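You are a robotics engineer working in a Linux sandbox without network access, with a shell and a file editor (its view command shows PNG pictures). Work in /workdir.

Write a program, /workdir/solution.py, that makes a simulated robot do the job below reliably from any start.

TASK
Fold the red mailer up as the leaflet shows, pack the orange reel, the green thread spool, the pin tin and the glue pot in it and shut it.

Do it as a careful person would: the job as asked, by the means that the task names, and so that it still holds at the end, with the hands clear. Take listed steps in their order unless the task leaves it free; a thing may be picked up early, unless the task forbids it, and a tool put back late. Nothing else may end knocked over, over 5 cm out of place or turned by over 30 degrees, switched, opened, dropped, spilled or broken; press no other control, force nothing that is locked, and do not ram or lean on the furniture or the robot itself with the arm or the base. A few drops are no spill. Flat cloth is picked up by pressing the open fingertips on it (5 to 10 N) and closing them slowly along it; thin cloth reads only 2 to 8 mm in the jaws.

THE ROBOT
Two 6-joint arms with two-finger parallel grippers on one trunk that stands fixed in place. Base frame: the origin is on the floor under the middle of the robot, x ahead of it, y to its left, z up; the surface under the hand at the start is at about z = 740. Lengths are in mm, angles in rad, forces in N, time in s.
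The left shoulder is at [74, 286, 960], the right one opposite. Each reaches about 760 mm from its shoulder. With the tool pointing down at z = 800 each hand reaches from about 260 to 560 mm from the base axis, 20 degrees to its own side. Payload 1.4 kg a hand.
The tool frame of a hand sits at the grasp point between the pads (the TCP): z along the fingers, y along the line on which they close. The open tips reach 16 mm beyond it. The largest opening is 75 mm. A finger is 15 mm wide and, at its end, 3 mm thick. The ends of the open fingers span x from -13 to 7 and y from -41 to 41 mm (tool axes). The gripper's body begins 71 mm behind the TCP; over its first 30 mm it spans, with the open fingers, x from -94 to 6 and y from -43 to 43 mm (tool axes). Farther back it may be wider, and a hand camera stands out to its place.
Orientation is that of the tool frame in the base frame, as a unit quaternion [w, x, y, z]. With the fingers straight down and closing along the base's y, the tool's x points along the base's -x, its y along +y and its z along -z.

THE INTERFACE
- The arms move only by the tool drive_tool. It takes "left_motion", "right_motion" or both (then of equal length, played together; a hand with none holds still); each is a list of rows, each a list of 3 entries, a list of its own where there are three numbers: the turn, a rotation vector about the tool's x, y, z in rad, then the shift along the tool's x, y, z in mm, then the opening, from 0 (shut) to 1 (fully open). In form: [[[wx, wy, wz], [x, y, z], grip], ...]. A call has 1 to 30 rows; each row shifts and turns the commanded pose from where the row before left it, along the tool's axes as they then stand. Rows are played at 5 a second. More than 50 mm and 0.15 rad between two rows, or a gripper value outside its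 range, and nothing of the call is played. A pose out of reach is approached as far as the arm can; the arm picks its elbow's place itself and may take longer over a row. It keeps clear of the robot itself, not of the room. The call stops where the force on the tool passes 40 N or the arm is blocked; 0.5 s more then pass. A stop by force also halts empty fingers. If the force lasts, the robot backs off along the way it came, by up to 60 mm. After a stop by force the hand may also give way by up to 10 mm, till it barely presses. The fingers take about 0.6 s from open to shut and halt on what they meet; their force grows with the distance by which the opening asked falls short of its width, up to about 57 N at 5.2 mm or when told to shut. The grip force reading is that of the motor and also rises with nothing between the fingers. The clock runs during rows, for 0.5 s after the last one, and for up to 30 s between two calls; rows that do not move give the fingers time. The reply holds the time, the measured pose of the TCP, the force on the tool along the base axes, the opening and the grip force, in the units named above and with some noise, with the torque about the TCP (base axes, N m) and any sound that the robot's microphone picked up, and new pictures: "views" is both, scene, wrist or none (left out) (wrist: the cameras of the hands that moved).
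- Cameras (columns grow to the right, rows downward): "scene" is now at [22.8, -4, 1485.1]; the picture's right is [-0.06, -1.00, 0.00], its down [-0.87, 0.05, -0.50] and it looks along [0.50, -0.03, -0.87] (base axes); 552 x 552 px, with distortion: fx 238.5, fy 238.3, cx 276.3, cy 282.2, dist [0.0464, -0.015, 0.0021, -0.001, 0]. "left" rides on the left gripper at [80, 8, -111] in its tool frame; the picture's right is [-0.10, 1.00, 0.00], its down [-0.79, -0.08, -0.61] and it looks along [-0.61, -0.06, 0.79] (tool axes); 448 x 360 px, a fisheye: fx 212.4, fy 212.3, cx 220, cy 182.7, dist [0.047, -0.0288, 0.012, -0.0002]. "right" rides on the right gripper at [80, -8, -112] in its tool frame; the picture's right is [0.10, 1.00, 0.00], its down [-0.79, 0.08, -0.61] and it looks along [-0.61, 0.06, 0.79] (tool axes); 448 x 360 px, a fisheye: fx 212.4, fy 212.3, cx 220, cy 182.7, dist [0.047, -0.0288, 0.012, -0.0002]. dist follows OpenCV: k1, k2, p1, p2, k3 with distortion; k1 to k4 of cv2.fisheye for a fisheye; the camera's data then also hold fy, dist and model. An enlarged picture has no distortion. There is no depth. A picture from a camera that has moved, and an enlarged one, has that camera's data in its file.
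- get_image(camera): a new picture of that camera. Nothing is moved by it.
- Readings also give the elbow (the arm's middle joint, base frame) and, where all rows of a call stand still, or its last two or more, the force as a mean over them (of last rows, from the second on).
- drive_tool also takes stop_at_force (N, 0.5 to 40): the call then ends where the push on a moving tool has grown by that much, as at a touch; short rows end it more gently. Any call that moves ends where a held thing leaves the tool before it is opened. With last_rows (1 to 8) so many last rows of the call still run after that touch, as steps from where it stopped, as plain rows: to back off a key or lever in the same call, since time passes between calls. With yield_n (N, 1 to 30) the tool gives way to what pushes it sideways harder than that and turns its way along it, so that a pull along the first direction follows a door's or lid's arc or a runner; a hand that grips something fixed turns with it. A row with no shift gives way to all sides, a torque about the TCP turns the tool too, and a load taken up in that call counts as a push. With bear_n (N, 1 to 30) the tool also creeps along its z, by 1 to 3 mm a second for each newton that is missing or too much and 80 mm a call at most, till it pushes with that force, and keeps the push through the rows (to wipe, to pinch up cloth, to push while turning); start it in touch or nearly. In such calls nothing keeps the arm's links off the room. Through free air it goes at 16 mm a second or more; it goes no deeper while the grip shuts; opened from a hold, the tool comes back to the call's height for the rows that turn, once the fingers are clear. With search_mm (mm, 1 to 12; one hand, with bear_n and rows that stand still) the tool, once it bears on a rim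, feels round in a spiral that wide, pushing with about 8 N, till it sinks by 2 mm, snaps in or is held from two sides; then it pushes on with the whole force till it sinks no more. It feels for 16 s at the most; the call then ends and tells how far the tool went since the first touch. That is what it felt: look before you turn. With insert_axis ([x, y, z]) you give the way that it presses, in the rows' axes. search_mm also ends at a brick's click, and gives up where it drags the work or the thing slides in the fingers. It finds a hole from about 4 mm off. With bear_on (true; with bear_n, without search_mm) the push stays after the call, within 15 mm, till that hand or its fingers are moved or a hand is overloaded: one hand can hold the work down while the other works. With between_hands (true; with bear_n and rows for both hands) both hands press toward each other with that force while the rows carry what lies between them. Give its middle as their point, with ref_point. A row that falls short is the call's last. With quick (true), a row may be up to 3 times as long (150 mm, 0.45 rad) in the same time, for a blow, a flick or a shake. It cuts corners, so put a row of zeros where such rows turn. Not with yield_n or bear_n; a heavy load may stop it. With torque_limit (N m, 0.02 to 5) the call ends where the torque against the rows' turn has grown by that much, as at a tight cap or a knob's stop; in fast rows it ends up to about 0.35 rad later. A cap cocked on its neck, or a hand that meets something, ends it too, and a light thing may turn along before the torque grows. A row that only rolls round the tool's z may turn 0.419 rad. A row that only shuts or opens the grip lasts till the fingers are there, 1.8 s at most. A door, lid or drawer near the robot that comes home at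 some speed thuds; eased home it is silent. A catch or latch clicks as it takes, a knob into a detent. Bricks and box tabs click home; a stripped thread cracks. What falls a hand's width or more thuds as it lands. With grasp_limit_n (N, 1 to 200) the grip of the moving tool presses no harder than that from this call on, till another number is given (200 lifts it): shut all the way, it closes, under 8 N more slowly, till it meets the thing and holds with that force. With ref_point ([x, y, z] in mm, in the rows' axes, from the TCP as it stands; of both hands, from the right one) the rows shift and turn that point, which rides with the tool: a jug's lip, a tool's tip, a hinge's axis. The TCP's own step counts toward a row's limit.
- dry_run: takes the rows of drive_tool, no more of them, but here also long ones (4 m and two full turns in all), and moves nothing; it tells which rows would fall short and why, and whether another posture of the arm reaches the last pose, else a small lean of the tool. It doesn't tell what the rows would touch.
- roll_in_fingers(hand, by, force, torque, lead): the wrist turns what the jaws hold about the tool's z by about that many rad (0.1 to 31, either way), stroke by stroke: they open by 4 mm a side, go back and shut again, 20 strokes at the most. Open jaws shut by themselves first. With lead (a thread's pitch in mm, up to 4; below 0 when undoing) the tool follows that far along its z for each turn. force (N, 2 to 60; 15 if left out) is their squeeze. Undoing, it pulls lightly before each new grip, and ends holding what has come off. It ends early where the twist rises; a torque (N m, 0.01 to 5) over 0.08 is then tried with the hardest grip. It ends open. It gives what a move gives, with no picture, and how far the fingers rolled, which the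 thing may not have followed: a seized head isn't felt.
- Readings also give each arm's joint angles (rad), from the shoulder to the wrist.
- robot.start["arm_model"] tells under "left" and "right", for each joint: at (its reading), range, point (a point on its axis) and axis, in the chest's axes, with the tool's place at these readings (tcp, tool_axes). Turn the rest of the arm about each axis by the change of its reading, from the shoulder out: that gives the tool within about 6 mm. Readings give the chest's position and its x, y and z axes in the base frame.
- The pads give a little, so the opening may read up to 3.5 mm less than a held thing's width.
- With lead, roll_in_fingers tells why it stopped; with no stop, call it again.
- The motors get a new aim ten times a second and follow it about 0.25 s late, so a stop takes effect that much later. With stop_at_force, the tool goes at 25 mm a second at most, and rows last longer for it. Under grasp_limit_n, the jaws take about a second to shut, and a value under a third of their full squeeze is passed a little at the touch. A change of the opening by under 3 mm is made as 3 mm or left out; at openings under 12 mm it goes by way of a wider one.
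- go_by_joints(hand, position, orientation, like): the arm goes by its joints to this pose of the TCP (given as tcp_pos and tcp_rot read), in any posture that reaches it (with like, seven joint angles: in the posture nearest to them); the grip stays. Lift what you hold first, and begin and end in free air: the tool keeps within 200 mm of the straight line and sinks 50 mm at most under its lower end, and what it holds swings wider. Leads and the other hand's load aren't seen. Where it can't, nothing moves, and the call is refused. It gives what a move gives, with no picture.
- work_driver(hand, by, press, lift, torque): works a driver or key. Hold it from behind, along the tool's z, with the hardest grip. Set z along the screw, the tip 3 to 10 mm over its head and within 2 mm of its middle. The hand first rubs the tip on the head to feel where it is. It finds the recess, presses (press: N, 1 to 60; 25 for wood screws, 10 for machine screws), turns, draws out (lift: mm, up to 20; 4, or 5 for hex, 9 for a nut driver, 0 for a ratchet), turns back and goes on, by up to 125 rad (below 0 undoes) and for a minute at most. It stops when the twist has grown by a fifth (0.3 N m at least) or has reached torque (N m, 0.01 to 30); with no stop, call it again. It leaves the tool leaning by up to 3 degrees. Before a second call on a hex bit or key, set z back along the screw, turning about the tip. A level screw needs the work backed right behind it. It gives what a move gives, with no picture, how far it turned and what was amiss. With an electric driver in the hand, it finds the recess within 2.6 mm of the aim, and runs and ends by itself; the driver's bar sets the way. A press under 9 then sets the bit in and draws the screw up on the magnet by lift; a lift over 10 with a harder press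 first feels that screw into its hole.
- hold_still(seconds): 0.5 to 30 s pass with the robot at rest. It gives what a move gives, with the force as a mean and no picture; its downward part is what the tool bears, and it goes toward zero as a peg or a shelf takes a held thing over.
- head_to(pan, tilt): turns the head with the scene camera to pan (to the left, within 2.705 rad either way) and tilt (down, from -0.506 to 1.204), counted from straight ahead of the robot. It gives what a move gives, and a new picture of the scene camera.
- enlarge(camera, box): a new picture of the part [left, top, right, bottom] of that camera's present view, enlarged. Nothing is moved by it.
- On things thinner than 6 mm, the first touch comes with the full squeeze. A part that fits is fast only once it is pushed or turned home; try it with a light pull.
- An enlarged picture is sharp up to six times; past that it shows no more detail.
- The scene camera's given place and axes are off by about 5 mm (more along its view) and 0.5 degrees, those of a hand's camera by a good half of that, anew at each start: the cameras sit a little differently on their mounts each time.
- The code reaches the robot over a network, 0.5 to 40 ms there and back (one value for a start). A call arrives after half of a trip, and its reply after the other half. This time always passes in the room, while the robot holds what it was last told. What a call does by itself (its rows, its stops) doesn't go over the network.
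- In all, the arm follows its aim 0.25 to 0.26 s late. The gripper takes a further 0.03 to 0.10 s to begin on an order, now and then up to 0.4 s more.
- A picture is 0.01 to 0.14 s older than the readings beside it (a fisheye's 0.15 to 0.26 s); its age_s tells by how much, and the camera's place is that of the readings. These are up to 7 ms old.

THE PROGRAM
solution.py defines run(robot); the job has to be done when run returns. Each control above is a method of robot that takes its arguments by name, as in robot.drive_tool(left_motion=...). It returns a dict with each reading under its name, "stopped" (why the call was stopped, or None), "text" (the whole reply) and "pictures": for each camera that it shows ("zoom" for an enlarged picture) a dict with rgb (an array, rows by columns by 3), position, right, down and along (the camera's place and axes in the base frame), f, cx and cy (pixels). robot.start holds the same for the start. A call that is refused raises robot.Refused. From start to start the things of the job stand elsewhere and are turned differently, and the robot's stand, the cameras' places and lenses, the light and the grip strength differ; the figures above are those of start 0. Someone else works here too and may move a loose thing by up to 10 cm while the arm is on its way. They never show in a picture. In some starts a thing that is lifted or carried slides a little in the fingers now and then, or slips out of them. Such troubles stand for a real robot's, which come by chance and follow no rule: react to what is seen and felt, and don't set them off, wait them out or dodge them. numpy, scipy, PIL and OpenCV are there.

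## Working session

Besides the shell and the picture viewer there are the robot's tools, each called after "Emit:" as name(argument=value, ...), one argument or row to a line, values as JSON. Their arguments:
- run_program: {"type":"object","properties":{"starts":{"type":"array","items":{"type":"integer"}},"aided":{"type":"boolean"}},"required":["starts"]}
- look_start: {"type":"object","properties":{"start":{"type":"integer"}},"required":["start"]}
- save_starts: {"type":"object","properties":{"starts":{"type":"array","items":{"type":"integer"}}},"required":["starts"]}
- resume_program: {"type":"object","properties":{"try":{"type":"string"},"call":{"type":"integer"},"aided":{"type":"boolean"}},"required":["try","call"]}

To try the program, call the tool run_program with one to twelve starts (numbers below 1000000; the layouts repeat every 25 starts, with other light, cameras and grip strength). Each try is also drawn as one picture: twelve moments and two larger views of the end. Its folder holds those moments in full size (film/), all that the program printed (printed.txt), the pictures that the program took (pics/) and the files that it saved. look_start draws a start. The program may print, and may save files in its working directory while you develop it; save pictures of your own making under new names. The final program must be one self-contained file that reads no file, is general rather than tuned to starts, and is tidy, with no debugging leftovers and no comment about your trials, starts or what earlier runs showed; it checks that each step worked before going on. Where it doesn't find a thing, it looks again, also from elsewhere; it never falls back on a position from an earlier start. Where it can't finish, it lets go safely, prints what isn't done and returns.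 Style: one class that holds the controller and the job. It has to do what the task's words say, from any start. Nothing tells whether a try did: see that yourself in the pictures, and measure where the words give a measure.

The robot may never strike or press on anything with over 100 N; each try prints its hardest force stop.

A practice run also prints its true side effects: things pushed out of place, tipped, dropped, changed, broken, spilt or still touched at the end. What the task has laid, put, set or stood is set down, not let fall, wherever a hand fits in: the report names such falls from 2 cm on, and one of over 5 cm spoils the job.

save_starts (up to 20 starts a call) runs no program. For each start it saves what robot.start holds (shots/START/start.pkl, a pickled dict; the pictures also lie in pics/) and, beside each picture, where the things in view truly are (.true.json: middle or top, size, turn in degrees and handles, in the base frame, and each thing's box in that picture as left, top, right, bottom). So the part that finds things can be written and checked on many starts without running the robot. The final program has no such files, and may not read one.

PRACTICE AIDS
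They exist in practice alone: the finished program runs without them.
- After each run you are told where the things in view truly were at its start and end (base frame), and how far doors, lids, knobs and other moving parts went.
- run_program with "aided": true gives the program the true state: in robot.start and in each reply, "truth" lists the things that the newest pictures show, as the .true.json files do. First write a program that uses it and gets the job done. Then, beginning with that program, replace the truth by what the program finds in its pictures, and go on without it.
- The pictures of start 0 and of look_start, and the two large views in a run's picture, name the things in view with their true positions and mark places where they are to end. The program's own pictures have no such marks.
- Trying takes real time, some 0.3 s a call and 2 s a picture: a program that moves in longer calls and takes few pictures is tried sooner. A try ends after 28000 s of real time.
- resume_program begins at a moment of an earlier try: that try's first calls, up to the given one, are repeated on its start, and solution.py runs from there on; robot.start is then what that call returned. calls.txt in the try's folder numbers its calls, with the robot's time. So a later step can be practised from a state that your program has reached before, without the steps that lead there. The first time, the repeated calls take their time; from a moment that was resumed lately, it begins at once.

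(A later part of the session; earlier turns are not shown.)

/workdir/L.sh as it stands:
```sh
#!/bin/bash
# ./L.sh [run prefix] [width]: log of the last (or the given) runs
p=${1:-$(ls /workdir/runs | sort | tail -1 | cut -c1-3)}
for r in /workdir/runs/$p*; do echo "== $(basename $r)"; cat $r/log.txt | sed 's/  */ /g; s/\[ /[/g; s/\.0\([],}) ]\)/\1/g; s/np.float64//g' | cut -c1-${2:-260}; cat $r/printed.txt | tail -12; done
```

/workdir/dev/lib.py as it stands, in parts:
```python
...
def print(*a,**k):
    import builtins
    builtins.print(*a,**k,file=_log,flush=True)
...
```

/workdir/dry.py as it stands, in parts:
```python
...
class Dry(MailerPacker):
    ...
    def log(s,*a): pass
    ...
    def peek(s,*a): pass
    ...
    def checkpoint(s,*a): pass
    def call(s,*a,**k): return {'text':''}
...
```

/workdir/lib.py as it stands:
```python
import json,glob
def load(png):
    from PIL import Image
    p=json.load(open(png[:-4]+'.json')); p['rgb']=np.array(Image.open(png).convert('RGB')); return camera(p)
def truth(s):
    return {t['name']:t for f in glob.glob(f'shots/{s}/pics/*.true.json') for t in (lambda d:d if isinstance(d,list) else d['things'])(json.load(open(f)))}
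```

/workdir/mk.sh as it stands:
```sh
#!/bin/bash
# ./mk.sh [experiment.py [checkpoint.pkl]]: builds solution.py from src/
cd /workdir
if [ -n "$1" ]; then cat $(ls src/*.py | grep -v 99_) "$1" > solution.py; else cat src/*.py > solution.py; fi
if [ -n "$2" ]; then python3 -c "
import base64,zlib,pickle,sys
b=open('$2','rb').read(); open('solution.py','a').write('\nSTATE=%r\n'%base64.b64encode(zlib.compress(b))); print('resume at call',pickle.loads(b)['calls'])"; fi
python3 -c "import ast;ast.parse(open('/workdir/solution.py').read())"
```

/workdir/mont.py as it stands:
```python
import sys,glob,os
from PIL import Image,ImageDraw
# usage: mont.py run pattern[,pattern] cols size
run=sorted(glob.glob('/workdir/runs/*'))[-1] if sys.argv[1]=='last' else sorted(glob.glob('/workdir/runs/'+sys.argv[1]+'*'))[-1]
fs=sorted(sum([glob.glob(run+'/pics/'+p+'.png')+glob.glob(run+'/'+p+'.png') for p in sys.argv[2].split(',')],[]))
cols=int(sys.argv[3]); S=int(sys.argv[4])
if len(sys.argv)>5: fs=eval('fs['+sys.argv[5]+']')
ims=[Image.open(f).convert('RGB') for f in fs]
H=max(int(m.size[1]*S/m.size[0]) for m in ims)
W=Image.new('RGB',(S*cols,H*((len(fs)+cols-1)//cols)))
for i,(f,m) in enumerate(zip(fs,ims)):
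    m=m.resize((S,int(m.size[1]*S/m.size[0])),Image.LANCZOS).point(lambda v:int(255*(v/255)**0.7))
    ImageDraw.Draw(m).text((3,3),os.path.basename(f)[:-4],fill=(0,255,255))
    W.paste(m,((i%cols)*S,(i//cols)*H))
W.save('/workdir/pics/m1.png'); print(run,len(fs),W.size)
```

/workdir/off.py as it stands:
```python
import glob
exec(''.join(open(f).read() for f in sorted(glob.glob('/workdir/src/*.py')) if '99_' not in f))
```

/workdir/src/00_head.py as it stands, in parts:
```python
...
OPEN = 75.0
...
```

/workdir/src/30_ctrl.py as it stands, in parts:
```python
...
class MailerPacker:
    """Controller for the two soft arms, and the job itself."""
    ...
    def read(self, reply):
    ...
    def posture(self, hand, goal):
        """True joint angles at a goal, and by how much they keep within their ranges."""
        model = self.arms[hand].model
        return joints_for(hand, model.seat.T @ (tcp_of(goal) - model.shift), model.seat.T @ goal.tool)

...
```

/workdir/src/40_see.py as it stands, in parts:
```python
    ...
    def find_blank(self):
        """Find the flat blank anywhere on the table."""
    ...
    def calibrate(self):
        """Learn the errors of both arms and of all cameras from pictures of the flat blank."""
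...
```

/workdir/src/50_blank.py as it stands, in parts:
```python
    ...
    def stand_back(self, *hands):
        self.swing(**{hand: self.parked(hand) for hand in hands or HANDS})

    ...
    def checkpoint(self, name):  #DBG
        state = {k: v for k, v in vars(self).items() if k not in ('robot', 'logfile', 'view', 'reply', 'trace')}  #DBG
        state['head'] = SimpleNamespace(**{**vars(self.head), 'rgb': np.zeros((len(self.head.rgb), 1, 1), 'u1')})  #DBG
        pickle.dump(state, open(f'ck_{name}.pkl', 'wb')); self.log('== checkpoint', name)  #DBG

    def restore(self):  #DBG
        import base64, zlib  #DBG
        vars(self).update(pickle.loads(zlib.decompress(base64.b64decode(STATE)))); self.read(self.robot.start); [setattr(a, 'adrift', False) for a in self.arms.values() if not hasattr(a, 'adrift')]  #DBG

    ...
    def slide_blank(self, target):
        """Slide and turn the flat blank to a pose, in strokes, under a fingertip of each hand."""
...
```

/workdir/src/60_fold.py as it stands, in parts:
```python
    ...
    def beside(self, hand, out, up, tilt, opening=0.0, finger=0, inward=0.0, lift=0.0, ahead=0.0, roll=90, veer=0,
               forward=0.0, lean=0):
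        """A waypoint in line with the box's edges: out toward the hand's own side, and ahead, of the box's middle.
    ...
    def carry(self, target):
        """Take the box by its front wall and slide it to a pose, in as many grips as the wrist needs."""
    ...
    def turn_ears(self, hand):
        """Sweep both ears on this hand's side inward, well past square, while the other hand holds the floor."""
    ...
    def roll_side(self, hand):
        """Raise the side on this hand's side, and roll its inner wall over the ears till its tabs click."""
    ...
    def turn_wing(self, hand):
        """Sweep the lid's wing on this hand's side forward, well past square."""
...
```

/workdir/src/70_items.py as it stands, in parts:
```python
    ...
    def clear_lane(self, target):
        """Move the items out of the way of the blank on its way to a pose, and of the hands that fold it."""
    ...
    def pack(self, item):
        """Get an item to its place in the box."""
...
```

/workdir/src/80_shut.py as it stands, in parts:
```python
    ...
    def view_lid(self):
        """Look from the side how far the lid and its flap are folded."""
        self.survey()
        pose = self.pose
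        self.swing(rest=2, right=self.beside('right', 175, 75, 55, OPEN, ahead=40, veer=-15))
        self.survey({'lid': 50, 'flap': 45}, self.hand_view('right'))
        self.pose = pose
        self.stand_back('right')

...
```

```bash
cd /workdir; ./L.sh "" 170; python3 mont.py last '*_zoom,*_right' 4 380 '-4:'
```

```text
== 066_start24
#594 survey [421. 0.7 -89.2] {'lid': 0, 'flap': 29} 168 0.79 | true [420, 1] -89 t0 
#595 survey [421. 0.7 -89.3] {} 169 0.8 | true [420, 1] -89 t0 
#595 !! margin ['right'] -0.0
#597 survey [424.1 -1. -90.1] {'lid': 1, 'flap': 21} 210 0.9 | true [420, 1] -89 t0 rliw=91 tfl=24 leliw=91
#598 !! margin ['left'] -0.01
#599 !! margin ['left'] -0.02
#601 follow [-6.8 -8. -8.6] lead [0. 0. 0.] | true [418, 1] -89 t0 leliw=91 rliw=91
#602 follow [-1. -1. -2.9] lead [3.4 4. 4.3] | true [418, 1] -89 t0 leliw=91 rliw=91
#603 follow [0.2 2.6 1.2] lead [3.9 4.5 5.7] | true [418, 1] -89 t0 leliw=91 rliw=91
#603 stop| true [418, 1] -89 t0 leliw=91 rliw=91 l [0.2 66.6 41.2] e [-3.7 -1.9 -4.5] F [0.1 9. -4.1] w 0.0
#607 follow [-1.1 0.2 1.5] lead [0. 0. 0.] | true [418, 1] -89 t0 tfl=24 leliw=91 rliw=91
#608 follow [0.1 -0.5 -0.3] lead [0.5 -0.1 -0.7] | true [418, 1] -89 t0 tfl=24 leliw=91 rliw=91
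#609 edge| true [418, 1] -89 t0 tfl=75 li=2 leliw=91 rliw=91 r [0.4 14.2 187.5] e [0.4 1.8 3.3] F [0.1 -1.3 6.9] w 61.8
#610 62| true [418, 1] -89 t0 tfl=86 li=8 leliw=91 rliw=91 r [0.1 1.2 172.4] e [0.1 0.8 1.6] F [0.6 0.1 -0.2] w 61.8
#611 62| true [418, 1] -89 t0 tfl=89 li=17 leliw=91 rliw=91 r [0.3 -19.4 157.4] e [0.3 2.3 1.5] F [-0.1 -0.4 -0.9] w 61.8
#612 62| true [418, 1] -89 t0 tfl=88 li=30 leliw=91 rliw=91 r [-0.5 -38.2 140.7] e [-0.3 2.6 3.4] F [3.7 -4. 3.3] w 61.8
#613 62| true [418, 1] -89 t0 tfl=93 li=39 leliw=91 rliw=91 r [-1.1 -46.3 122.9] e [-1.2 4.7 4.9] F [4.8 -6.2 3.4] w 61.9
#614 56| true [418, 1] -89 t0 tfl=102 li=43 leliw=91 rliw=91 r [-0.6 -47.1 111.3] e [-1.2 0.3 3.3] F [3.3 -6.4 4.4] w 55.8
#615 47| true [419, 2] -89 t0 tfl=120 li=40 leliw=91 rliw=91 r [-1.2 -35.8 106.2] e [-2.1 2.7 3.2] F [-1.4 -3.9 6. ] w 47.2
#616 43| true [419, 2] -89 t0 tfl=118 li=44 leliw=91 rliw=91 r [-0.8 -38.3 100.3] e [-2.3 4.8 9. ] F [2.2 -4. 8.9] w 44.5 dq [2 -51 -21 11 13 -9]
#617 43| true [419, 2] -89 t0 tfl=119 li=56 leliw=91 rliw=91 r [-1.5 -43.7 83.5] e [-3.4 4.7 7.1] F [-3. 1.5 1.7] w 41.6 dq [-1 -1 -18 9 -39 -6]
#618 43| true [419, 1] -89 t0 tfl=116 li=63 leliw=91 rliw=91 r [-1.1 -47.7 71.8] e [-3.7 4.3 6.3] F [-0.6 -1.2 6. ] w 41.8
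#619 44| true [420, -2] -88 t0 tfl=112 li=71 leliw=91 rliw=91 r [3.3 -51.1 58.2] e [0.1 4.2 5.2] F [-1.2 -0.9 4.7] w 42.7
#620 | true [420, -2] -88 t0 tfl=112 li=71 leliw=91 rliw=91
#621 | true [417, -3] -86 t0 tfl=103 li=69 leliw=91 rliw=91 r [-14.9 -25.4 90.3] e [-2.9 0.1 -0.9] F [-1. 0.7 -2.5] w 64.5
#622 | true [414, -6] -86 t0 tfl=88 li=91 leliw=91 rliw=91 r [-7.9 -35.8 58.1] e [4.1 -4.9 -6.2] F [0. 1.7 10.1] w 64.6
#623 !! margin ['right', 'left'] -0.02
#627 survey [413.8 -6.3 -86.1] {} 124 0.52 | true [414, -6] -86 t0 
#627 !! margin ['right'] -0.29
#629 survey [412.1 -6.5 -85.1] {'lid': 92, 'flap': 91} 203 0.79 | true [414, -6] -86 t0 rliw=91 li=91 tfl=88 leliw=91
#629 !! margin ['right'] -0.09
/workdir/runs/066_start24 4 (1520, 380)
```

View /workdir/pics/m1.png

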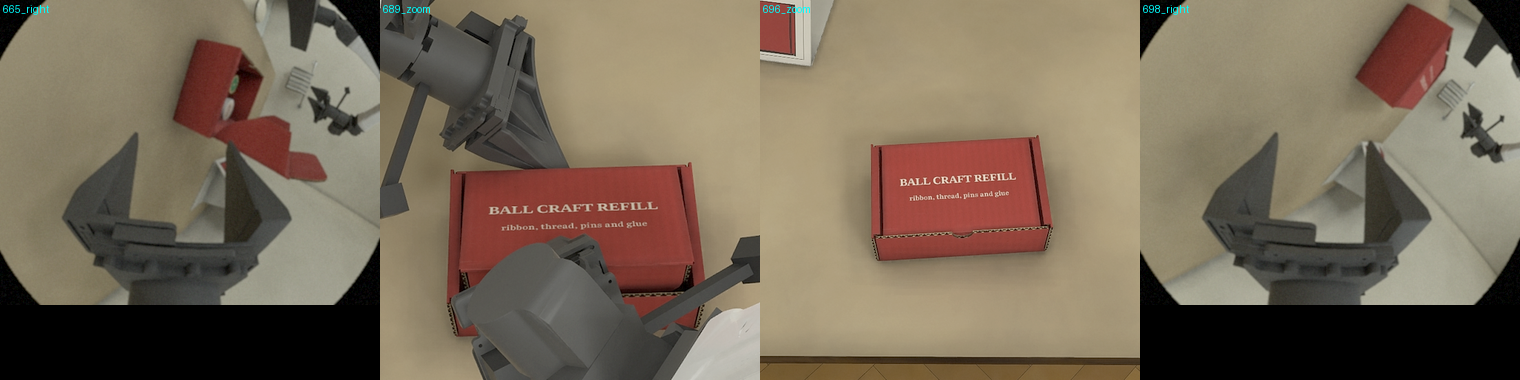

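```bash
cd /workdir; cat > t8.py <<'E'
exec(open('dry.py').read())
for pose in ([420,0,-86],[400,-15,-95],[420,15,-90]):
  j=Dry(pose,front=91,back=91,flap=26,ear=88,outer=90,top=90,inner=90,wing=90)
  print([(t,o,v,round(j.posture('right',j.beside('right',o,u,t,OPEN,ahead=40,veer=v))[1],2)) for t,o,u in ((55,175,75),(45,160,95),(40,160,105),(45,175,95)) for v in (-15,0)])
E
python3 t8.py
sed -i "s/self.beside('right', 175, 75, 55, OPEN, ahead=40, veer=-15)/self.beside('right', 160, 95, 45, OPEN, ahead=45, veer=0)/; /self.view_lid()  #DBG/d" src/80_shut.py
cat > ex/full.py <<'E'

def stages(j):
    B=np.array([400,30,180.])
    def start():
        j.call('head_to',pan=0,tilt=1.0); j.stand_back()
        return j.find_blank() and j.calibrate()
    return [('cal',start),('lane',lambda:j.clear_lane(B)),('B',lambda:j.slide_blank(B)),('flap',j.lift_flap),('walls',j.raise_walls),
      ('A',lambda:j.carry(np.array([410,0,-90.]))),('ears1',lambda:j.turn_ears('right')),('ears',lambda:j.turn_ears('left')),
      ('side1',lambda:j.roll_side('right')),('sides',lambda:j.roll_side('left')),('wing1',lambda:j.turn_wing('right')),('wings',lambda:j.turn_wing('left')),
      ('packed',lambda:[j.pack(i) for i in j.items] and None),('shut',j.shut)]

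def run(robot):
    j=MailerPacker(robot); S=stages(j); names=[n for n,_ in S]
    if 'STATE' in globals(): j.restore(); S=S[names.index(j.stage)+1:]
    j.mute=()
    for name,step in S:
        try: ok=step()
        except Setback as e: j.log('== SETBACK',name,e); j.peek('=='); break
        j.peek('== '+name+' '+str(ok)); j.stage=name; j.checkpoint(name)
        if ok is False or name==globals().get('LAST'): break
E
sed -i "s/; self.log('== checkpoint', name)  #DBG/  #DBG/" src/50_blank.py
cat > S.sh <<'E'
#!/bin/bash
# ./S.sh [run prefix] [pattern] [width]: stage summary
p=${1:-$(ls /workdir/runs | sort | tail -1 | cut -c1-3)}
for r in /workdir/runs/$p*; do echo "=== $(basename $r)"; grep -E "${2:-^#[0-9]+ (==|!!|setback)}" $r/log.txt | sed 's/  */ /g; s/\[ /[/g; s/\.0\([],}) ]\)/\1/g; s/np.float64//g; s/array//g; s/ true//' | cut -c1-${3:-200}; cat $r/printed.txt | tail -8; done
E
chmod +x S.sh; ./mk.sh ex/full.py
```

```text
[(55, 175, -15, np.float64(-0.18)), (55, 175, 0, np.float64(0.47)), (45, 160, -15, np.float64(0.06)), (45, 160, 0, np.float64(0.51)), (40, 160, -15, np.float64(0.09)), (40, 160, 0, np.float64(0.48)), (45, 175, -15, np.float64(0.02)), (45, 175, 0, np.float64(0.47))]
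[(55, 175, -15, np.float64(0.36)), (55, 175, 0, np.float64(0.58)), (45, 160, -15, np.float64(0.46)), (45, 160, 0, np.float64(0.75)), (40, 160, -15, np.float64(0.46)), (40, 160, 0, np.float64(0.77)), (45, 175, -15, np.float64(0.42)), (45, 175, 0, np.float64(0.75))]
[(55, 175, -15, np.float64(0.16)), (55, 175, 0, np.float64(0.58)), (45, 160, -15, np.float64(0.28)), (45, 160, 0, np.float64(0.69)), (40, 160, -15, np.float64(0.28)), (40, 160, 0, np.float64(0.64)), (45, 175, -15, np.float64(0.24)), (45, 175, 0, np.float64(0.65))]
```

Emit:
run_program(
  starts=[1,10,17,3],
  aided=true,
)

```text
start 1: the program ran to its end; ended at 359 s after 194 calls; force stops 0; side effects: none; picture: runs/067_start1/film.png
truly, at the start (base frame, mm): red mailer middle [479.0, -229.0, 741.0], turned -32.0 degrees; orange reel middle [315.0, -1.0, 748.0], turned -70.0 degrees; red mailer inside top [481.0, -226.0, 743.0], turned -32.0 degrees; green thread spool middle [376.0, 106.0, 753.0], turned -172.0 degrees; pin tin middle [357.0, -501.0, 748.0], turned 108.0 degrees; glue pot middle [519.0, -448.0, 753.0], turned 169.0 degrees; red mailer left front ear middle [336.0, -240.0, 741.0], turned to -0.0 degrees (shut 90.0, open 0.0); red mailer left inner wall middle [319.0, -129.0, 741.0], turned to 0.0 degrees (shut 90.0, open 0.0); red mailer front wall middle [433.0, -302.0, 741.0], turned to 0.0 degrees (shut 90.0, open 0.0); red mailer left wall top middle [347.0, -147.0, 741.0], turned to 0.0 degrees (shut 90.0, open 0.0); red mailer left outer wall middle [374.0, -164.0, 741.0], turned to -0.0 degrees (shut 90.0, open 0.0); red mailer left back ear middle [426.0, -97.0, 741.0], turned to 0.0 degrees (shut 90.0, open 0.0); red mailer left lid wing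 middle [482.0, -29.0, 741.0], turned to 0.0 degrees (shut 90.0, open 0.0); red mailer right front ear middle [531.0, -362.0, 741.0], turned to -0.0 degrees (shut 90.0, open 0.0); red mailer back wall middle [524.0, -156.0, 741.0], turned to -0.0 degrees (shut 90.0, open 0.0); red mailer right outer wall middle [583.0, -295.0, 741.0], turned to -0.0 degrees (shut 90.0, open 0.0)
truly, at the end (base frame, mm): red mailer middle [402.0, 29.0, 742.0], turned -174.0 degrees; orange reel middle [511.0, 367.0, 748.0], turned 21.0 degrees; red mailer inside top [403.0, 26.0, 743.0], turned -174.0 degrees; green thread spool middle [409.0, 345.0, 753.0], turned -81.0 degrees; pin tin middle [408.0, -458.0, 748.0], turned 88.0 degrees; glue pot middle [519.0, -448.0, 753.0], turned 169.0 degrees; red mailer tuck flap middle [428.0, -220.0, 742.0], turned to 0.4 degrees (shut 90.0, open 0.0); red mailer right lid wing middle [317.0, -152.0, 742.0], turned to 0.3 degrees (shut 90.0, open 0.0)
truly, parts that move: red mailer left front ear turns from 90 (shut) to 0 (open) degrees: -0 at the start, -0.1 to 0.2 on the way, 0.2 at the end; red mailer left inner wall turns from 90 (shut) to 0 (open) degrees: 0 at the start, 0 to 0.1 on the way, 0.1 at the end; red mailer front wall turns from 90 (shut) to 0 (open) degrees: 0 at the start, 0 to 0.3 on the way, -0 at the end; red mailer left wall top turns from 90 (shut) to 0 (open) degrees: 0 at the start, -0.1 to 1 on the way, 0.6 at the end; red mailer left outer wall turns from 90 (shut) to 0 (open) degrees: -0 at the start, -0.1 to 0.1 on the way, 0 at the end; red mailer left back ear turns from 90 (shut) to 0 (open) degrees: 0 at the start, 0 to 0.4 on the way, 0.4 at the end; red mailer left lid wing turns from 90 (shut) to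 0 (open) degrees: 0 at the start, 0 to 0.3 on the way, 0.3 at the end; red mailer right front ear turns from 90 (shut) to 0 (open) degrees: -0 at the start, -0 to 0.4 on the way, 0.3 at the end

start 10: the program ran to its end; ended at 284 s after 163 calls; force stops 2, the hardest at 40 N; side effects: none; picture: runs/067_start10/film.png
truly, at the start (base frame, mm): red mailer middle [476.0, 43.0, 741.0], turned 158.0 degrees; orange reel middle [419.0, 251.0, 748.0], turned 119.0 degrees; red mailer inside top [475.0, 39.0, 743.0], turned 158.0 degrees; green thread spool middle [546.0, 239.0, 753.0], turned -1.0 degrees; pin tin middle [764.0, -145.0, 748.0], turned -47.0 degrees; glue pot middle [511.0, -327.0, 753.0], turned -135.0 degrees; red mailer tuck flap middle [383.0, -190.0, 741.0], turned to -0.0 degrees (shut 90.0, open 0.0); red mailer right front ear middle [402.0, 164.0, 741.0], turned to -0.0 degrees (shut 90.0, open 0.0); red mailer lid middle [413.0, -115.0, 741.0], turned to -0.0 degrees (shut 90.0, open 0.0); red mailer right inner wall middle [302.0, 113.0, 741.0], turned to -0.0 degrees (shut 90.0, open 0.0); red mailer right wall top middle [332.0, 101.0, 741.0], turned to -0.0 degrees (shut 90.0, open 0.0); red mailer right lid wing middle [316.0, -77.0, 741.0], turned to 0.0 degrees (shut 90.0, open 0.0); red mailer right outer wall middle [362.0, 89.0, 741.0], turned to -0.0 degrees (shut 90.0, open 0.0); red mailer left lid wing middle [509.0, -155.0, 741.0], turned to 0.0 degrees (shut 90.0, open 0.0); red mailer back wall middle [444.0, -37.0, 741.0], turned to -0.0 degrees (shut 90.0, open 0.0); red mailer front wall middle [508.0, 122.0, 741.0], turned to 0.0 degrees (shut 90.0, open 0.0)
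truly, at the end (base frame, mm): red mailer middle [476.0, 43.0, 741.0], turned 158.0 degrees; orange reel middle [408.0, 349.0, 748.0], turned -156.0 degrees; red mailer inside top [475.0, 39.0, 743.0], turned 158.0 degrees; green thread spool middle [520.0, 348.0, 753.0], turned -91.0 degrees; pin tin middle [774.0, -139.0, 748.0], turned -65.0 degrees; glue pot middle [411.0, -398.0, 753.0], turned 136.0 degrees; red mailer tuck flap middle [383.0, -190.0, 741.0], turned to -0.0 degrees (shut 90.0, open 0.0); red mailer right front ear middle [402.0, 164.0, 741.0], turned to -0.0 degrees (shut 90.0, open 0.0)
truly, parts that move: red mailer tuck flap turns from 90 (shut) to 0 (open) degrees: -0 at the start, -0 to -0 on the way, -0 at the end; red mailer right front ear turns from 90 (shut) to 0 (open) degrees: -0 at the start, -0 to -0 on the way, -0 at the end; red mailer lid turns from 90 (shut) to 0 (open) degrees: -0 at the start, -0 to -0 on the way, -0 at the end; red mailer right inner wall turns from 90 (shut) to 0 (open) degrees: -0 at the start, -0 to -0 on the way, -0 at the end; red mailer right wall top turns from 90 (shut) to 0 (open) degrees: -0 at the start, -0 to -0 on the way, -0 at the end; red mailer right lid wing turns from 90 (shut) to 0 (open) degrees: 0 at the start, 0 to 0 on the way, 0 at the end; red mailer right outer wall turns from 90 (shut) to 0 (open) degrees: -0 at the start, -0 to -0 on the way, -0 at the end; red mailer left lid wing turns from 90 (shut) to 0 (open) degrees: 0 at the start, 0 to 0 on the way, 0 at the end

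start 17: the program ran to its end; ended at 159 s after 110 calls; force stops 1, the hardest at 40 N; side effects: none; picture: runs/067_start17/film.png
truly, at the start (base frame, mm): red mailer middle [452.0, -166.0, 741.0], turned -95.0 degrees; orange reel middle [600.0, 36.0, 748.0], turned -41.0 degrees; red mailer inside top [456.0, -166.0, 743.0], turned -95.0 degrees; green thread spool middle [654.0, 167.0, 753.0], turned -153.0 degrees; pin tin middle [576.0, -361.0, 748.0], turned -97.0 degrees; glue pot middle [476.0, -450.0, 753.0], turned -54.0 degrees; red mailer right inner wall middle [437.0, -353.0, 741.0], turned to 0.0 degrees (shut 90.0, open 0.0); red mailer right front ear middle [358.0, -273.0, 741.0], turned to -0.0 degrees (shut 90.0, open 0.0); red mailer right wall top middle [439.0, -321.0, 741.0], turned to 0.0 degrees (shut 90.0, open 0.0); red mailer right outer wall middle [442.0, -288.0, 741.0], turned to -0.0 degrees (shut 90.0, open 0.0)
truly, at the end (base frame, mm): red mailer middle [433.0, -95.0, 742.0], turned -119.0 degrees; orange reel middle [514.0, 365.0, 748.0], turned 50.0 degrees; red mailer inside top [437.0, -97.0, 743.0], turned -119.0 degrees; green thread spool middle [410.0, 343.0, 753.0], turned -67.0 degrees; pin tin middle [386.0, -503.0, 748.0], turned -87.0 degrees; glue pot middle [476.0, -450.0, 753.0], turned -54.0 degrees; red mailer left front ear middle [415.0, 46.0, 742.0], turned to 0.0 degrees (shut 90.0, open 0.0); red mailer front wall middle [358.0, -53.0, 742.0], turned to 0.1 degrees (shut 90.0, open 0.0); red mailer left wall top middle [509.0, 41.0, 742.0], turned to 0.0 degrees (shut 90.0, open 0.0); red mailer left inner wall middle [525.0, 69.0, 742.0], turned to 0.0 degrees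 (shut 90.0, open 0.0); red mailer left outer wall middle [493.0, 12.0, 742.0], turned to -0.0 degrees (shut 90.0, open 0.0); red mailer right outer wall middle [374.0, -203.0, 742.0], turned to -0.0 degrees (shut 90.0, open 0.0); red mailer right front ear middle [303.0, -154.0, 742.0], turned to 0.1 degrees (shut 90.0, open 0.0); red mailer back wall middle [509.0, -137.0, 742.0], turned to 0.0 degrees (shut 90.0, open 0.0); red mailer right wall top middle [358.0, -231.0, 742.0], turned to 0.0 degrees (shut 90.0, open 0.0); red mailer right back ear middle [452.0, -237.0, 742.0], turned to 0.0 degrees (shut 90.0, open 0.0)
truly, parts that move: red mailer right inner wall turns from 90 (shut) to 0 (open) degrees: 0 at the start, 0 to 0 on the way, 0 at the end; red mailer right front ear turns from 90 (shut) to 0 (open) degrees: -0 at the start, -0 to 0.1 on the way, 0.1 at the end; red mailer right wall top turns from 90 (shut) to 0 (open) degrees: 0 at the start, 0 to 0 on the way, 0 at the end; red mailer right outer wall turns from 90 (shut) to 0 (open) degrees: -0 at the start, -0 to -0 on the way, -0 at the end; red mailer right back ear turns from 90 (shut) to 0 (open) degrees: 0 at the start, 0 to 0 on the way, 0 at the end; red mailer front wall turns from 90 (shut) to 0 (open) degrees: 0 at the start, 0 to 0.1 on the way, 0.1 at the end; red mailer right lid wing turns from 90 (shut) to 0 (open) degrees: 0 at the start, 0 to 0 on the way, 0 at the end; red mailer left inner wall turns from 90 (shut) to 0 (open) degrees: 0 at the start, 0 to 0 on the way, 0 at the end

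start 3: the program ran to its end; ended at 173 s after 108 calls; force stops 0; side effects: kit box back is still touched; kit box right inner is still touched; picture: runs/067_start3/film.png
truly, at the start (base frame, mm): red mailer middle [475.0, -125.0, 741.0], turned 100.0 degrees; orange reel middle [268.0, 217.0, 748.0], turned -113.0 degrees; red mailer inside top [471.0, -126.0, 743.0], turned 100.0 degrees; green thread spool middle [360.0, 155.0, 753.0], turned 135.0 degrees; pin tin middle [254.0, -371.0, 748.0], turned -78.0 degrees; glue pot middle [365.0, -428.0, 753.0], turned 30.0 degrees; red mailer right lid wing middle [288.0, -53.0, 741.0], turned to 0.0 degrees (shut 90.0, open 0.0); red mailer right back ear middle [371.0, -27.0, 741.0], turned to 0.0 degrees (shut 90.0, open 0.0); red mailer left lid wing middle [324.0, -257.0, 741.0], turned to 0.0 degrees (shut 90.0, open 0.0); red mailer lid middle [307.0, -155.0, 741.0], turned to -0.0 degrees (shut 90.0, open 0.0); red mailer right wall top middle [447.0, 28.0, 741.0], turned to 0.0 degrees (shut 90.0, open 0.0); red mailer right inner wall middle [442.0, 60.0, 741.0], turned to 0.0 degrees (shut 90.0, open 0.0); red mailer right outer wall middle [453.0, -4.0, 741.0], turned to -0.0 degrees (shut 90.0, open 0.0); red mailer tuck flap middle [227.0, -169.0, 741.0], turned to -0.0 degrees (shut 90.0, open 0.0); red mailer left back ear middle [411.0, -253.0, 741.0], turned to 0.0 degrees (shut 90.0, open 0.0); red mailer back wall middle [390.0, -140.0, 741.0], turned to -0.0 degrees (shut 90.0, open 0.0)
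truly, at the end (base frame, mm): red mailer middle [448.0, -70.0, 742.0], turned 120.0 degrees; orange reel middle [458.0, 357.0, 748.0], turned -23.0 degrees; red mailer inside top [445.0, -72.0, 743.0], turned 120.0 degrees; green thread spool middle [560.0, 347.0, 753.0], turned -140.0 degrees; glue pot middle [365.0, -428.0, 753.0], turned 30.0 degrees; red mailer back wall middle [374.0, -113.0, 741.0], turned to 0.0 degrees (shut 90.0, open 0.0); red mailer right inner wall middle [354.0, 93.0, 742.0], turned to -0.4 degrees (shut 90.0, open 0.0); red mailer right wall top middle [370.0, 65.0, 742.0], turned to -0.3 degrees (shut 90.0, open 0.0); red mailer right back ear middle [317.0, -13.0, 742.0], turned to 0.2 degrees (shut 90.0, open 0.0); red mailer right outer wall middle [387.0, 37.0, 742.0], turned to 0.3 degrees (shut 90.0, open 0.0); red mailer lid middle [301.0, -155.0, 741.0], turned to 0.0 degrees (shut 90.0, open 0.0); red mailer right lid wing middle [248.0, -66.0, 742.0], turned to 0.1 degrees (shut 90.0, open 0.0); red mailer left back ear middle [432.0, -212.0, 742.0], turned to 0.1 degrees (shut 90.0, open 0.0); red mailer front wall middle [522.0, -27.0, 742.0], turned to 0.1 degrees (shut 90.0, open 0.0); red mailer right front ear middle [464.0, 72.0, 742.0], turned to 0.1 degrees (shut 90.0, open 0.0); red mailer left outer wall middle [510.0, -176.0, 742.0], turned to 0.0 degrees (shut 90.0, open 0.0)
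truly, parts that move: red mailer right lid wing turns from 90 (shut) to 0 (open) degrees: 0 at the start, 0 to 0.1 on the way, 0.1 at the end; red mailer right back ear turns from 90 (shut) to 0 (open) degrees: 0 at the start, 0 to 0.2 on the way, 0.2 at the end; red mailer left lid wing turns from 90 (shut) to 0 (open) degrees: 0 at the start, 0 to 0 on the way, 0 at the end; red mailer lid turns from 90 (shut) to 0 (open) degrees: -0 at the start, -0 to -0 on the way, 0 at the end; red mailer right wall top turns from 90 (shut) to 0 (open) degrees: 0 at the start, -0.3 to 0 on the way, -0.3 at the end; red mailer right inner wall turns from 90 (shut) to 0 (open) degrees: 0 at the start, -0.4 to 0 on the way, -0.4 at the end; red mailer right outer wall turns from 90 (shut) to 0 (open) degrees: -0 at the start, -0 to 0.3 on the way, 0.3 at the end; red mailer tuck flap turns from 90 (shut) to 0 (open) degrees: -0 at the start, -0 to -0 on the way, -0 at the end
```

```bash
cd /workdir; ./S.sh
```

```text
=== 067_start1
#46 == cal False | [479, -229] -32 t0 
#107 == lane None | [479, -229] -32 t0 
#194 == B False | [402, 29] -174 t0 
=== 067_start10
#46 == cal False | [476, 43] 158 t0 
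#120 !! margin ['right'] -0.07
#121 !! margin ['right'] -0.08
#122 !! margin ['right'] -0.0
#123 !! stopped in row 4 (right hand): the force on the tool passed its limit at 40 N (the readings are from after the stop); the commanded pose is now the measured one
#123 setback stopped in row 4 (right hand): the force on the tool passed its limit at 40 N (the readings are from after the stop); the commanded pose is now the measured one
#130 !! margin ['right'] -0.07
#131 !! margin ['right'] -0.08
#133 !! stopped in row 4 (right hand): the force on the tool passed its limit at 40 N (the readings are from after the stop); the commanded pose is now the measured one
#133 setback stopped in row 4 (right hand): the force on the tool passed its limit at 40 N (the readings are from after the stop); the commanded pose is now the measured one
#140 !! margin ['right'] -0.07
#141 !! margin ['right'] -0.08
#142 !! margin ['right'] -0.0
#148 !! margin ['right'] -0.07
#149 !! margin ['right'] -0.08
#150 !! margin ['right'] -0.0
#156 !! margin ['right'] -0.07
#157 !! margin ['right'] -0.08
#158 !! margin ['right'] -0.0
#162 == SETBACK lane the pin tin could not be set aside
#163 == | [476, 43] 158 t0 
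=== 067_start17
#46 == cal True | [452, -166] -95 t0 
#105 == lane None | [452, -166] -95 t0 
#109 !! stopped in row 21 (left hand): the force on the tool passed its limit at 40 N (the readings are from after the stop); the commanded pose is now the measured one
#109 == SETBACK B stopped in row 21 (left hand): the force on the tool passed its limit at 40 N (the readings are from after the stop); the commanded pose is now the measured one
#110 == | [433, -95] -119 t0 
=== 067_start3
#46 == cal True | [475, -125] 100 t0 
#103 == lane None | [475, -125] 100 t0 
#107 !! left hand out of reach, approached as far as the arm can: row 26 (row 26: the arm would meet the robot's body; short by 5 mm and 0.017 rad)
#107 == SETBACK B a hand fell short of its way
#108 == | [448, -70] 120 t0 
```

```bash
cd /workdir; nproc; for r in runs/067*; do stat -c '%y %n' $r/ck_cal.pkl $r/log.txt $r/film.png $r/pics/001_scene.png | cut -c12-20,36-; done; ./S.sh 067 'calibrated|head|sight|table edge' 150; ./S.sh 067_start1/ 'survey' 120 | tail -12
```

```text
2
18:26:16. runs/067_start1/ck_cal.pkl
18:35:43. runs/067_start1/log.txt
00:00:00. runs/067_start1/film.png
00:00:00. runs/067_start1/pics/001_scene.png
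18:26:17. runs/067_start10/ck_cal.pkl
18:31:47. runs/067_start10/log.txt
00:00:00. runs/067_start10/film.png
00:00:00. runs/067_start10/pics/001_scene.png
18:26:12. runs/067_start17/ck_cal.pkl
18:29:02. runs/067_start17/log.txt
00:00:00. runs/067_start17/film.png
00:00:00. runs/067_start17/pics/001_scene.png
18:26:30. runs/067_start3/ck_cal.pkl
18:29:24. runs/067_start3/log.txt
00:00:00. runs/067_start3/film.png
00:00:00. runs/067_start3/pics/001_scene.png
=== 067_start1
#6 head [-4.5 2.3 -6.5] [-0.2 -0.4 -0. ] 269 1.0
#8 sight left [-1. -6.6 -1.6] [0.8 -1.1 -2.5] 74 0.99
#16 sight left [-7. 1.2 3.3] [0.5 0.3 -0.1] 115 0.98
#18 sight left [-8.2 -0.5 1.8] [0.2 -0.6 0.3] 105 0.99
#22 sight left [-5. 4.6 1.8] [-0.2 0.2 -0.5] 51 1.0
#37 sight right [-6.8 0.2 1.3] [-0.3 0.1 0.1] 109 0.98
#41 sight right [-7. 1. 2.5] [-0.5 0.6 -0. ] 49 1.0
#45 calibrated [479.7 -231.9 -32.2] error 4.47
#45 head [2.7 2.2 -6.9] [-0.2 -0.5 0.2] 272 1.0
#47 table edge 245 y -750 745.0
#58 aside pin tin {'heading': -70, 'turned': 360, 'tilt': 30, 'past': 4, 'width': 38, 'ease': (25)} [410. -460. 740.] -90
#75 aside green thread spool {'heading': -30, 'turned': 330, 'tilt': 24, 'past': 4, 'width': 34, 'ease': (25)} [410. 350. 740.] 60
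#91 aside orange reel {'heading': -60, 'turned': 300, 'tilt': 24, 'past': 4, 'width': 54, 'ease': (25)} [515. 365. 740.] 30
=== 067_start10
#6 head [-0.8 6.8 5.7] [-0.5 0.1 -0. ] 247 0.98
#8 sight left [-4. 7.8 2.6] [0.3 0.1 1. ] 119 0.98
#14 sight left [-1.6 8.7 -2.6] [0.4 0.3 -0.2] 196 0.92
#16 sight left [-2.7 7.5 0.7] [0.3 0.3 0.1] 117 0.99
#18 sight left [-2.4 8.6 -1.6] [0.3 -0.3 -0.4] 130 0.94
#22 sight left [-6. 6.7 5.7] [1.1 -0. -0.5] 32 0.97
#27 sight right [-0.7 2.4 -1.3] [-0.5 0.9 -0.4] 104 0.95
#41 sight right [-5.6 7.6 -1.7] [-0.2 -0. -0.4] 68 1.0
#43 sight right [-4.4 7.8 0.6] [-0.2 -0.3 -0.1] 221 0.94
#45 calibrated [477.9 42.9 158.1] error 3.34
#45 head [2.5 0.3 5.6] [-0.5 0.1 0.1] 248 0.98
#47 table edge 300 y -750 745.0
#54 aside glue pot {'heading': 0, 'turned': 0, 'tilt': 30, 'past': 4, 'width': 44, 'ease': (25)} [410. -405. 740.] -90
#70 aside orange reel {'heading': -15, 'turned': 345, 'tilt': 30, 'past': 4, 'width': 54, 'ease': (25)} [410. 360. 740.] 70
#86 aside green thread spool {'heading': 0, 'turned': 0, 'tilt': 30, 'past': 4, 'width': 34, 'ease': (25)} [520. 350. 740.] -90
=== 067_start17
#6 head [3.1 4. 5.7] [-0.2 0.4 -0.1] 269 1.0
#8 sight left [-0.4 11.9 8.6] [2. 1.3 3.2] 60 0.98
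#11 sight left [-2.4 14. 8.3] [2.5 2.9 3.5] 98 0.93
#16 sight left [4.5 9.6 0.8] [-0.5 0.2 -0.5] 80 0.96
#18 sight left [2.3 8.7 0.2] [0.1 -0.3 -0.3] 99 1.0
#22 sight left [-0.1 8. 0.7] [0.2 -0. 0.1] 51 0.96
#41 sight right [-0.4 7. -0.6] [0.1 0. -0.1] 98 1.0
#45 calibrated [452.2 -166.1 -94.6] error 0.54
#45 head [2. -3.1 5.8] [-0.2 0.4 0. ] 269 1.0
#47 table edge 240 y -750 745.0
#57 aside pin tin {'heading': -12, 'turned': 270, 'tilt': 30, 'past': 4, 'width': 56, 'ease': (25)} [385. -505. 740.] 0
#73 aside green thread spool {'heading': -15, 'turned': 345, 'tilt': 35, 'past': 4, 'width': 34, 'ease': (25)} [410. 350. 740.] 70
#89 aside orange reel {'heading': -30, 'turned': 330, 'tilt': 30, 'past': 4, 'width': 54, 'ease': (25)} [515. 370. 740.] 60
=== 067_start3
#6 head [-3.4 6.9 3.3] [-0.4 -0.1 -0.2] 268 0.99
#8 sight left [-17.7 5.8 6.8] [-0.5 -2.3 -0.8] 118 0.98
#16 sight left [-6.1 5.4 1.9] [0.4 0.3 0.2] 105 1.0
#22 sight left [-6.2 5. 0.3] [-0.1 0.7 0.5] 67 0.97
#41 sight right [-9.9 -23.6 -15. ] [7.5 -0.8 0.4] 110 0.85
#45 calibrated [476. -125.1 100.2] error 0.6
#45 head [5. 4.3 3.4] [-0.4 -0.1 -0.4] 268 1.0
#47 table edge 200 y -750 745.0
#55 aside pin tin {'heading': -76, 'turned': 360, 'tilt': 24, 'past': 4, 'width': 38, 'ease': (13.521543199456858)} [475. -410. 740.] -90
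#71 aside orange reel {'heading': -90, 'turned': 270, 'tilt': 30, 'past': 4, 'width': 54, 'ease': (25)} [455. 360. 740.] 0
#87 aside green thread spool {'heading': -45, 'turned': 315, 'tilt': 30, 'past': 4, 'width': 34, 'ease': (25)} [565. 350. 740.] 40
=== calls.txt
=== ck_B.pkl
=== ck_cal.pkl
=== ck_lane.pkl
=== film
=== film.png
=== log.txt
=== pics
=== printed.txt
=== solution.pygrep: /workdir/runs/067_start1/calls.txt/log.txt: Not a directory
cat: /workdir/runs/067_start1/calls.txt/printed.txt: Not a directory
grep: /workdir/runs/067_start1/ck_B.pkl/log.txt: Not a directory
cat: /workdir/runs/067_start1/ck_B.pkl/printed.txt: Not a directory
grep: /workdir/runs/067_start1/ck_cal.pkl/log.txt: Not a directory
cat: /workdir/runs/067_start1/ck_cal.pkl/printed.txt: Not a directory
grep: /workdir/runs/067_start1/ck_lane.pkl/log.txt: Not a directory
cat: /workdir/runs/067_start1/ck_lane.pkl/printed.txt: Not a directory
grep: /workdir/runs/067_start1/film/log.txt: No such file or directory
cat: /workdir/runs/067_start1/film/printed.txt: No such file or directory
grep: /workdir/runs/067_start1/film.png/log.txt: Not a directory
cat: /workdir/runs/067_start1/film.png/printed.txt: Not a directory
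grep: /workdir/runs/067_start1/log.txt/log.txt: Not a directory
cat: /workdir/runs/067_start1/log.txt/printed.txt: Not a directory
grep: /workdir/runs/067_start1/pics/log.txt: No such file or directory
cat: /workdir/runs/067_start1/pics/printed.txt: No such file or directory
grep: /workdir/runs/067_start1/printed.txt/log.txt: Not a directory
cat: /workdir/runs/067_start1/printed.txt/printed.txt: Not a directory
grep: /workdir/runs/067_start1/solution.py/log.txt: Not a directory
cat: /workdir/runs/067_start1/solution.py/printed.txt: Not a directory
```

```bash
cd /workdir; ./S.sh 067 'aside|hand sees|drag|width| set ' 150 | sed "s/'//g; s/heading: /h/; s/turned: //; s/past: 4, //" | cut -c1-130
```

```text
=== 067_start1
#58 aside pin tin {h-70, 360, tilt: 30, width: 38, ease: (25)} [410. -460. 740.] -90
#61 hand sees 0.93 [7.8 -2.8 0. ]
#65 width 37.2 54.7
#68 set [408, -458, 749] r [62.8 -233.4 7.1] e [-1.8 0.1 -0.9] F [-0.2 -0.2 3.6] w 37.2
#75 aside green thread spool {h-30, 330, tilt: 24, width: 34, ease: (25)} [410. 350. 740.] 60
#78 hand sees 0.72 [0.6 3.9 0. ]
#82 width 31.7 55.1
#85 set [409, 345, 753] l [-369.9 460. 9.5] e [-0.8 0.7 1.5] F [-0.1 0.5 3.9] w 31.7
#91 aside orange reel {h-60, 300, tilt: 24, width: 54, ease: (25)} [515. 365. 740.] 30
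#94 hand sees 0.86 [1.9 -3.2 0. ]
#98 width 51.7 55.3
#101 set [512, 365, 748] l [-289. 529.4 6.8] e [-2.7 1.9 -1.2] F [1.5 0.8 2.8] w 51.7
=== 067_start10
#54 aside glue pot {h0, 0, tilt: 30, width: 44, ease: (25)} [410. -405. 740.] -90
#57 hand sees 0.94 [-2.8 -0.6 0. ]
#61 width 42 52.7
#64 set [410, -398, 753] r [-104.4 444.3 9.4] e [1.4 -0.3 1.4] F [-0.5 -0.6 4.7] w 42.0
#70 aside orange reel {h-15, 345, tilt: 30, width: 54, ease: (25)} [410. 360. 740.] 70
#73 hand sees 0.88 [6. 2.4 0. ]
#77 width 52.4 52.6
#80 set [408, 349, 748] l [182.3 -271.4 10.3] e [0.7 1.4 2.3] F [-0.6 0.9 5.8] w 52.4
#86 aside green thread spool {h0, 0, tilt: 30, width: 34, ease: (25)} [520. 350. 740.] -90
#89 hand sees 0.74 [5.5 3.9 0. ]
#93 width 32 52.8
#96 set [520, 348, 753] l [74.6 -294.7 9.7] e [0.5 2.2 1.7] F [-0.4 -0.4 4.2] w 32.0
#106 drag r [-326.5 69.2 16.2] e [2.7 -4.1 -0.8] F [4.1 3.6 7.5] w 0.0
#107 drag r [-229.2 135. 2.8] e [9.1 -0.3 -14.2] F [-8.6 -6.2 0.1] w 0 dq [0 0 -47 -121 3 14]
#114 drag r [-325.9 65.8 15. ] e [4.1 -6.4 -2. ] F [9.2 6.6 7.4] w 0.0
#115 drag r [-227.8 134.1 2.3] e [11.3 -0.1 -14.7] F [-8.1 -6.1 -1.2] w 0 dq [1 -3 -41 -119 1 12]
#122 drag r [-333.6 52.7 16.6] e [2.7 -12.1 -0.4] F [-4.8 -3.9 6.5] w 0 dq [7 -82 32 -138 1 11]
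#132 drag r [-343.3 58.1 17. ] e [-7.1 -6.8 -0. ] F [-6. -5.3 4.8] w 0 dq [1 -60 5 -159 -4 8]
#142 drag r [-339. 53.6 16.4] e [-2.7 -11.1 -0.6] F [-5.1 -4.7 4.4] w 0 dq [1 -57 -5 -144 3 4]
#143 drag r [-234.4 125.3 1.7] e [11.2 -1.7 -15.3] F [-8.2 -6.4 -0.1] w 0 dq [2 0 -46 -118 3 5]
#150 drag r [-334.1 56.3 15.8] e [2.1 -8.4 -1.2] F [5.7 3.5 7.3] w 0.0
#151 drag r [-234.2 126.4 2. ] e [11.4 -0.7 -15. ] F [-8.5 -5.8 -0.1] w 0 dq [1 -3 -39 -124 0 3]
#158 drag r [-334.3 57.1 17.1] e [1.9 -7.7 0.1] F [2.6 1.6 6.2] w 0.0
#159 drag r [-233.3 127. 2.3] e [12.3 -0.1 -14.7] F [-7. -6.3 0.3] w 0 dq [1 -7 -32 -127 0 3]
#162 == SETBACK lane the pin tin could not be set aside
=== 067_start17
#57 aside pin tin {h-12, 270, tilt: 30, width: 56, ease: (25)} [385. -505. 740.] 0
#60 hand sees 0.93 [2.1 -0.9 0. ]
#64 width 55.4 57.1
#67 set [386, -503, 749] r [344.9 -35.4 11.6] e [1.9 0.2 3.6] F [-1.1 -0.2 5.7] w 55.4
#73 aside green thread spool {h-15, 345, tilt: 35, width: 34, ease: (25)} [410. 350. 740.] 70
#76 hand sees 0.73 [-1.3 6.5 0. ]
#80 width 32.2 56.9
#83 set [410, 343, 753] l [-515.3 -82.6 11.5] e [-0.5 0.3 3.5] F [1.1 -0.8 4.7] w 32.2
#89 aside orange reel {h-30, 330, tilt: 30, width: 54, ease: (25)} [515. 370. 740.] 60
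#92 hand sees 0.82 [-3.3 4.6 0. ]
#96 width 51.7 56.4
#99 set [514, 365, 748] l [-545.5 21.7 10.5] e [-2.5 0.8 2.5] F [0.1 -0.7 3.8] w 51.7
=== 067_start3
#55 aside pin tin {h-76, 360, tilt: 24, width: 38, ease: (13.521543199456858)} [475. -410. 740.] -90
#58 hand sees 0.91 [3.8 -3.2 0. ]
#62 width 37.3 50.4
#65 set [474, -411, 751] r [-285.1 52.1 9.5] e [-0.9 -0. 1.5] F [-1. -0.6 3. ] w 37.3
#71 aside orange reel {h-90, 270, tilt: 30, width: 54, ease: (25)} [455. 360. 740.] 0
#74 hand sees 0.8 [5.6 -3.1 0. ]
#78 width 52.8 50.8
#81 set [458, 357, 749] l [480.3 -69.1 7.9] e [-0.1 0. -0.1] F [-0.6 -0.3 3.2] w 52.8
#87 aside green thread spool {h-45, 315, tilt: 30, width: 34, ease: (25)} [565. 350. 740.] 40
#90 hand sees 0.71 [0.2 0.2 0. ]
#94 width 32.3 50.6
#97 set [560, 347, 753] l [456.8 -170.8 8.3] e [3. 4.3 0.3] F [-0.9 -1. 5.1] w 32.3
```

```bash
cd /workdir; for s in 1 10; do ls runs/067_start$s/pics | grep zoom | grep png | head -6 | tr '\n' ' '; done; python3 - <<'E'
import glob
from PIL import Image
fs=[f for s in (1,10) for f in sorted(glob.glob(f'/workdir/runs/067_start{s}/pics/*_zoom.png'))[1:5]]
W=Image.new('RGB',(1400,570))
for i,f in enumerate(fs): W.paste(Image.open(f).convert('RGB').resize((350,285)).point(lambda v:int(255*(v/255)**.7)),(i%4*350,i//4*285))
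W.save('/workdir/pics/m1.png')
E
grep -E "^#(10[7-9]|1[1-9][0-9]) (survey|!!|head)" runs/067_start1/log.txt | cut -c1-110
```

```text
007_zoom.png 011_zoom.png 014_zoom.png 034_zoom.png 038_zoom.png 055_zoom.png 007_zoom.png 011_zoom.png 014_zoom.png 034_zoom.png 038_zoom.png 056_zoom.png #118 survey [ 463.  -150.   -47.6] {} 271 1.0 | true [462.0, -147.0] -48.0 t0 
#128 survey [454.2 -93.8 -59.5] {} 266 0.99 | true [453.0, -91.0] -59.0 t0 
#139 survey [432.6 -50.7 -85.7] {} 270 1.0 | true [432.0, -48.0] -86.0 t0 
#149 survey [ 429.   -26.6 -109.1] {} 267 1.0 | true [428.0, -24.0] -109.0 t0 
#159 survey [ 420.4   -7.4 -129.7] {} 265 1.0 | true [419.0, -5.0] -130.0 t0 
#169 survey [ 402.9   17.2 -165. ] {} 230 1.0 | true [401.0, 20.0] -165.0 t0 
#177 survey [ 405.2   26.4 -172.3] {} 240 1.0 | true [404.0, 29.0] -172.0 t0 
#185 survey [ 404.5   26.7 -173.2] {} 237 1.0 | true [403.0, 29.0] -173.0 t0 
#193 survey [ 403.8   27.2 -174.3] {} 236 1.0 | true [402.0, 29.0] -174.0 t0 
```

View /workdir/pics/m1.png

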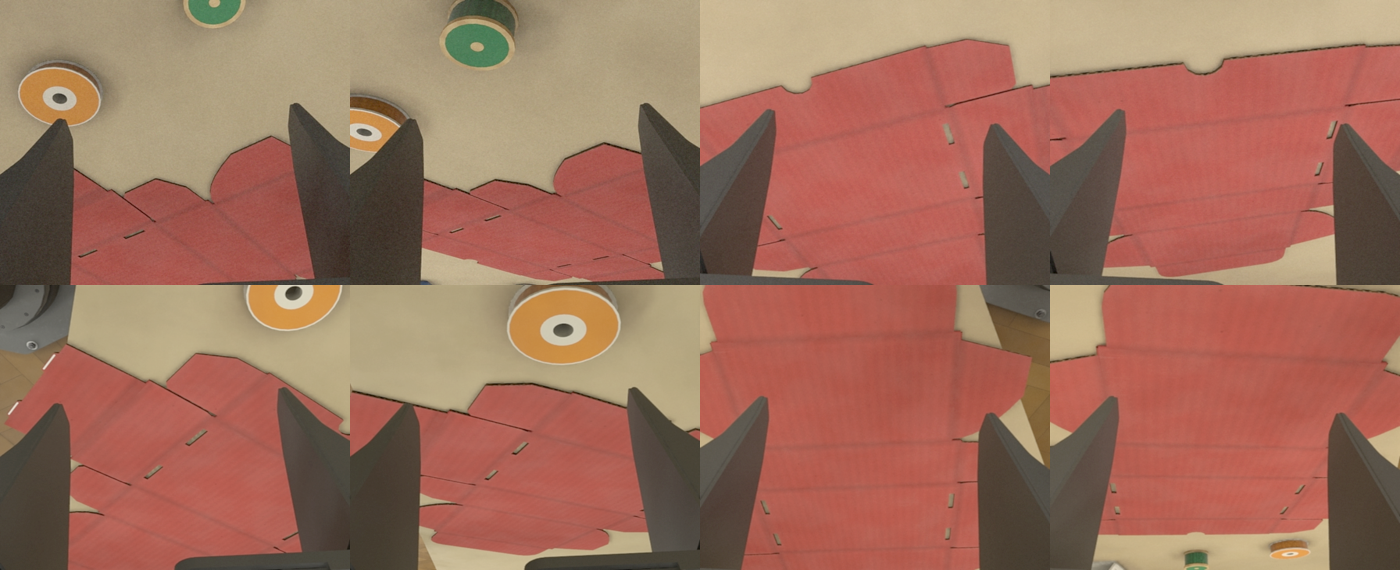

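```bash
cd /workdir; cat > t10.py <<'E'
exec(open('off.py').read()); exec(open('lib.py').read())
def find_apex2(view, guess):
    left, top = np.maximum(guess.astype(int) - 45, 0)
    patch = cv2.GaussianBlur(view.rgb[top:top + 100, left:left + 90, 0].astype('f4'), (0, 0), 0.8)
    dark, light = np.percentile(patch[-15:], 10), np.percentile(patch[:40], 30)
    mask = cv2.morphologyEx((patch < (dark + light) / 2).astype('u1'), cv2.MORPH_OPEN, cv2.getStructuringElement(cv2.MORPH_ELLIPSE, (5, 5)))
    _, labels, stats, _ = cv2.connectedComponentsWithStats(mask)
    if light < 1.4 * dark or len(stats) < 2:
        return None
    rows, columns = np.nonzero(labels == 1 + stats[1:, cv2.CC_STAT_AREA].argmax())
    return np.array([left + columns[rows <= rows.min() + 3].mean(), top + rows.min()]) if rows.min() > 2 else None
for s in (1,10,17,3):
    for f in sorted(glob.glob(f'runs/067_start{s}/pics/*_zoom.png'))[1:6]:
        v=load(f)
        if v.rgb.shape[0]==v.rgb.shape[1]: continue
        k=v.rgb.shape[1]/350
        G=[(65,122),(297,105)] if int(f[-12:-9])<25 else [(72,112),(293,125)]
        print(s,f[-12:-9],v.rgb.shape[:2],[[None if a is None else a.round(1).tolist() for a in (fn(v,np.array(g)*k) for g in G)] for fn in (find_apex,find_apex2)])
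E
python3 t10.py; cat runs/067_start10/calls.txt | sed -n '1,3p' | cut -c1-200
```

```text
1 1.1 s head_to
2 4.9 s drive_tool
3 5.6 s go_by_joints
```

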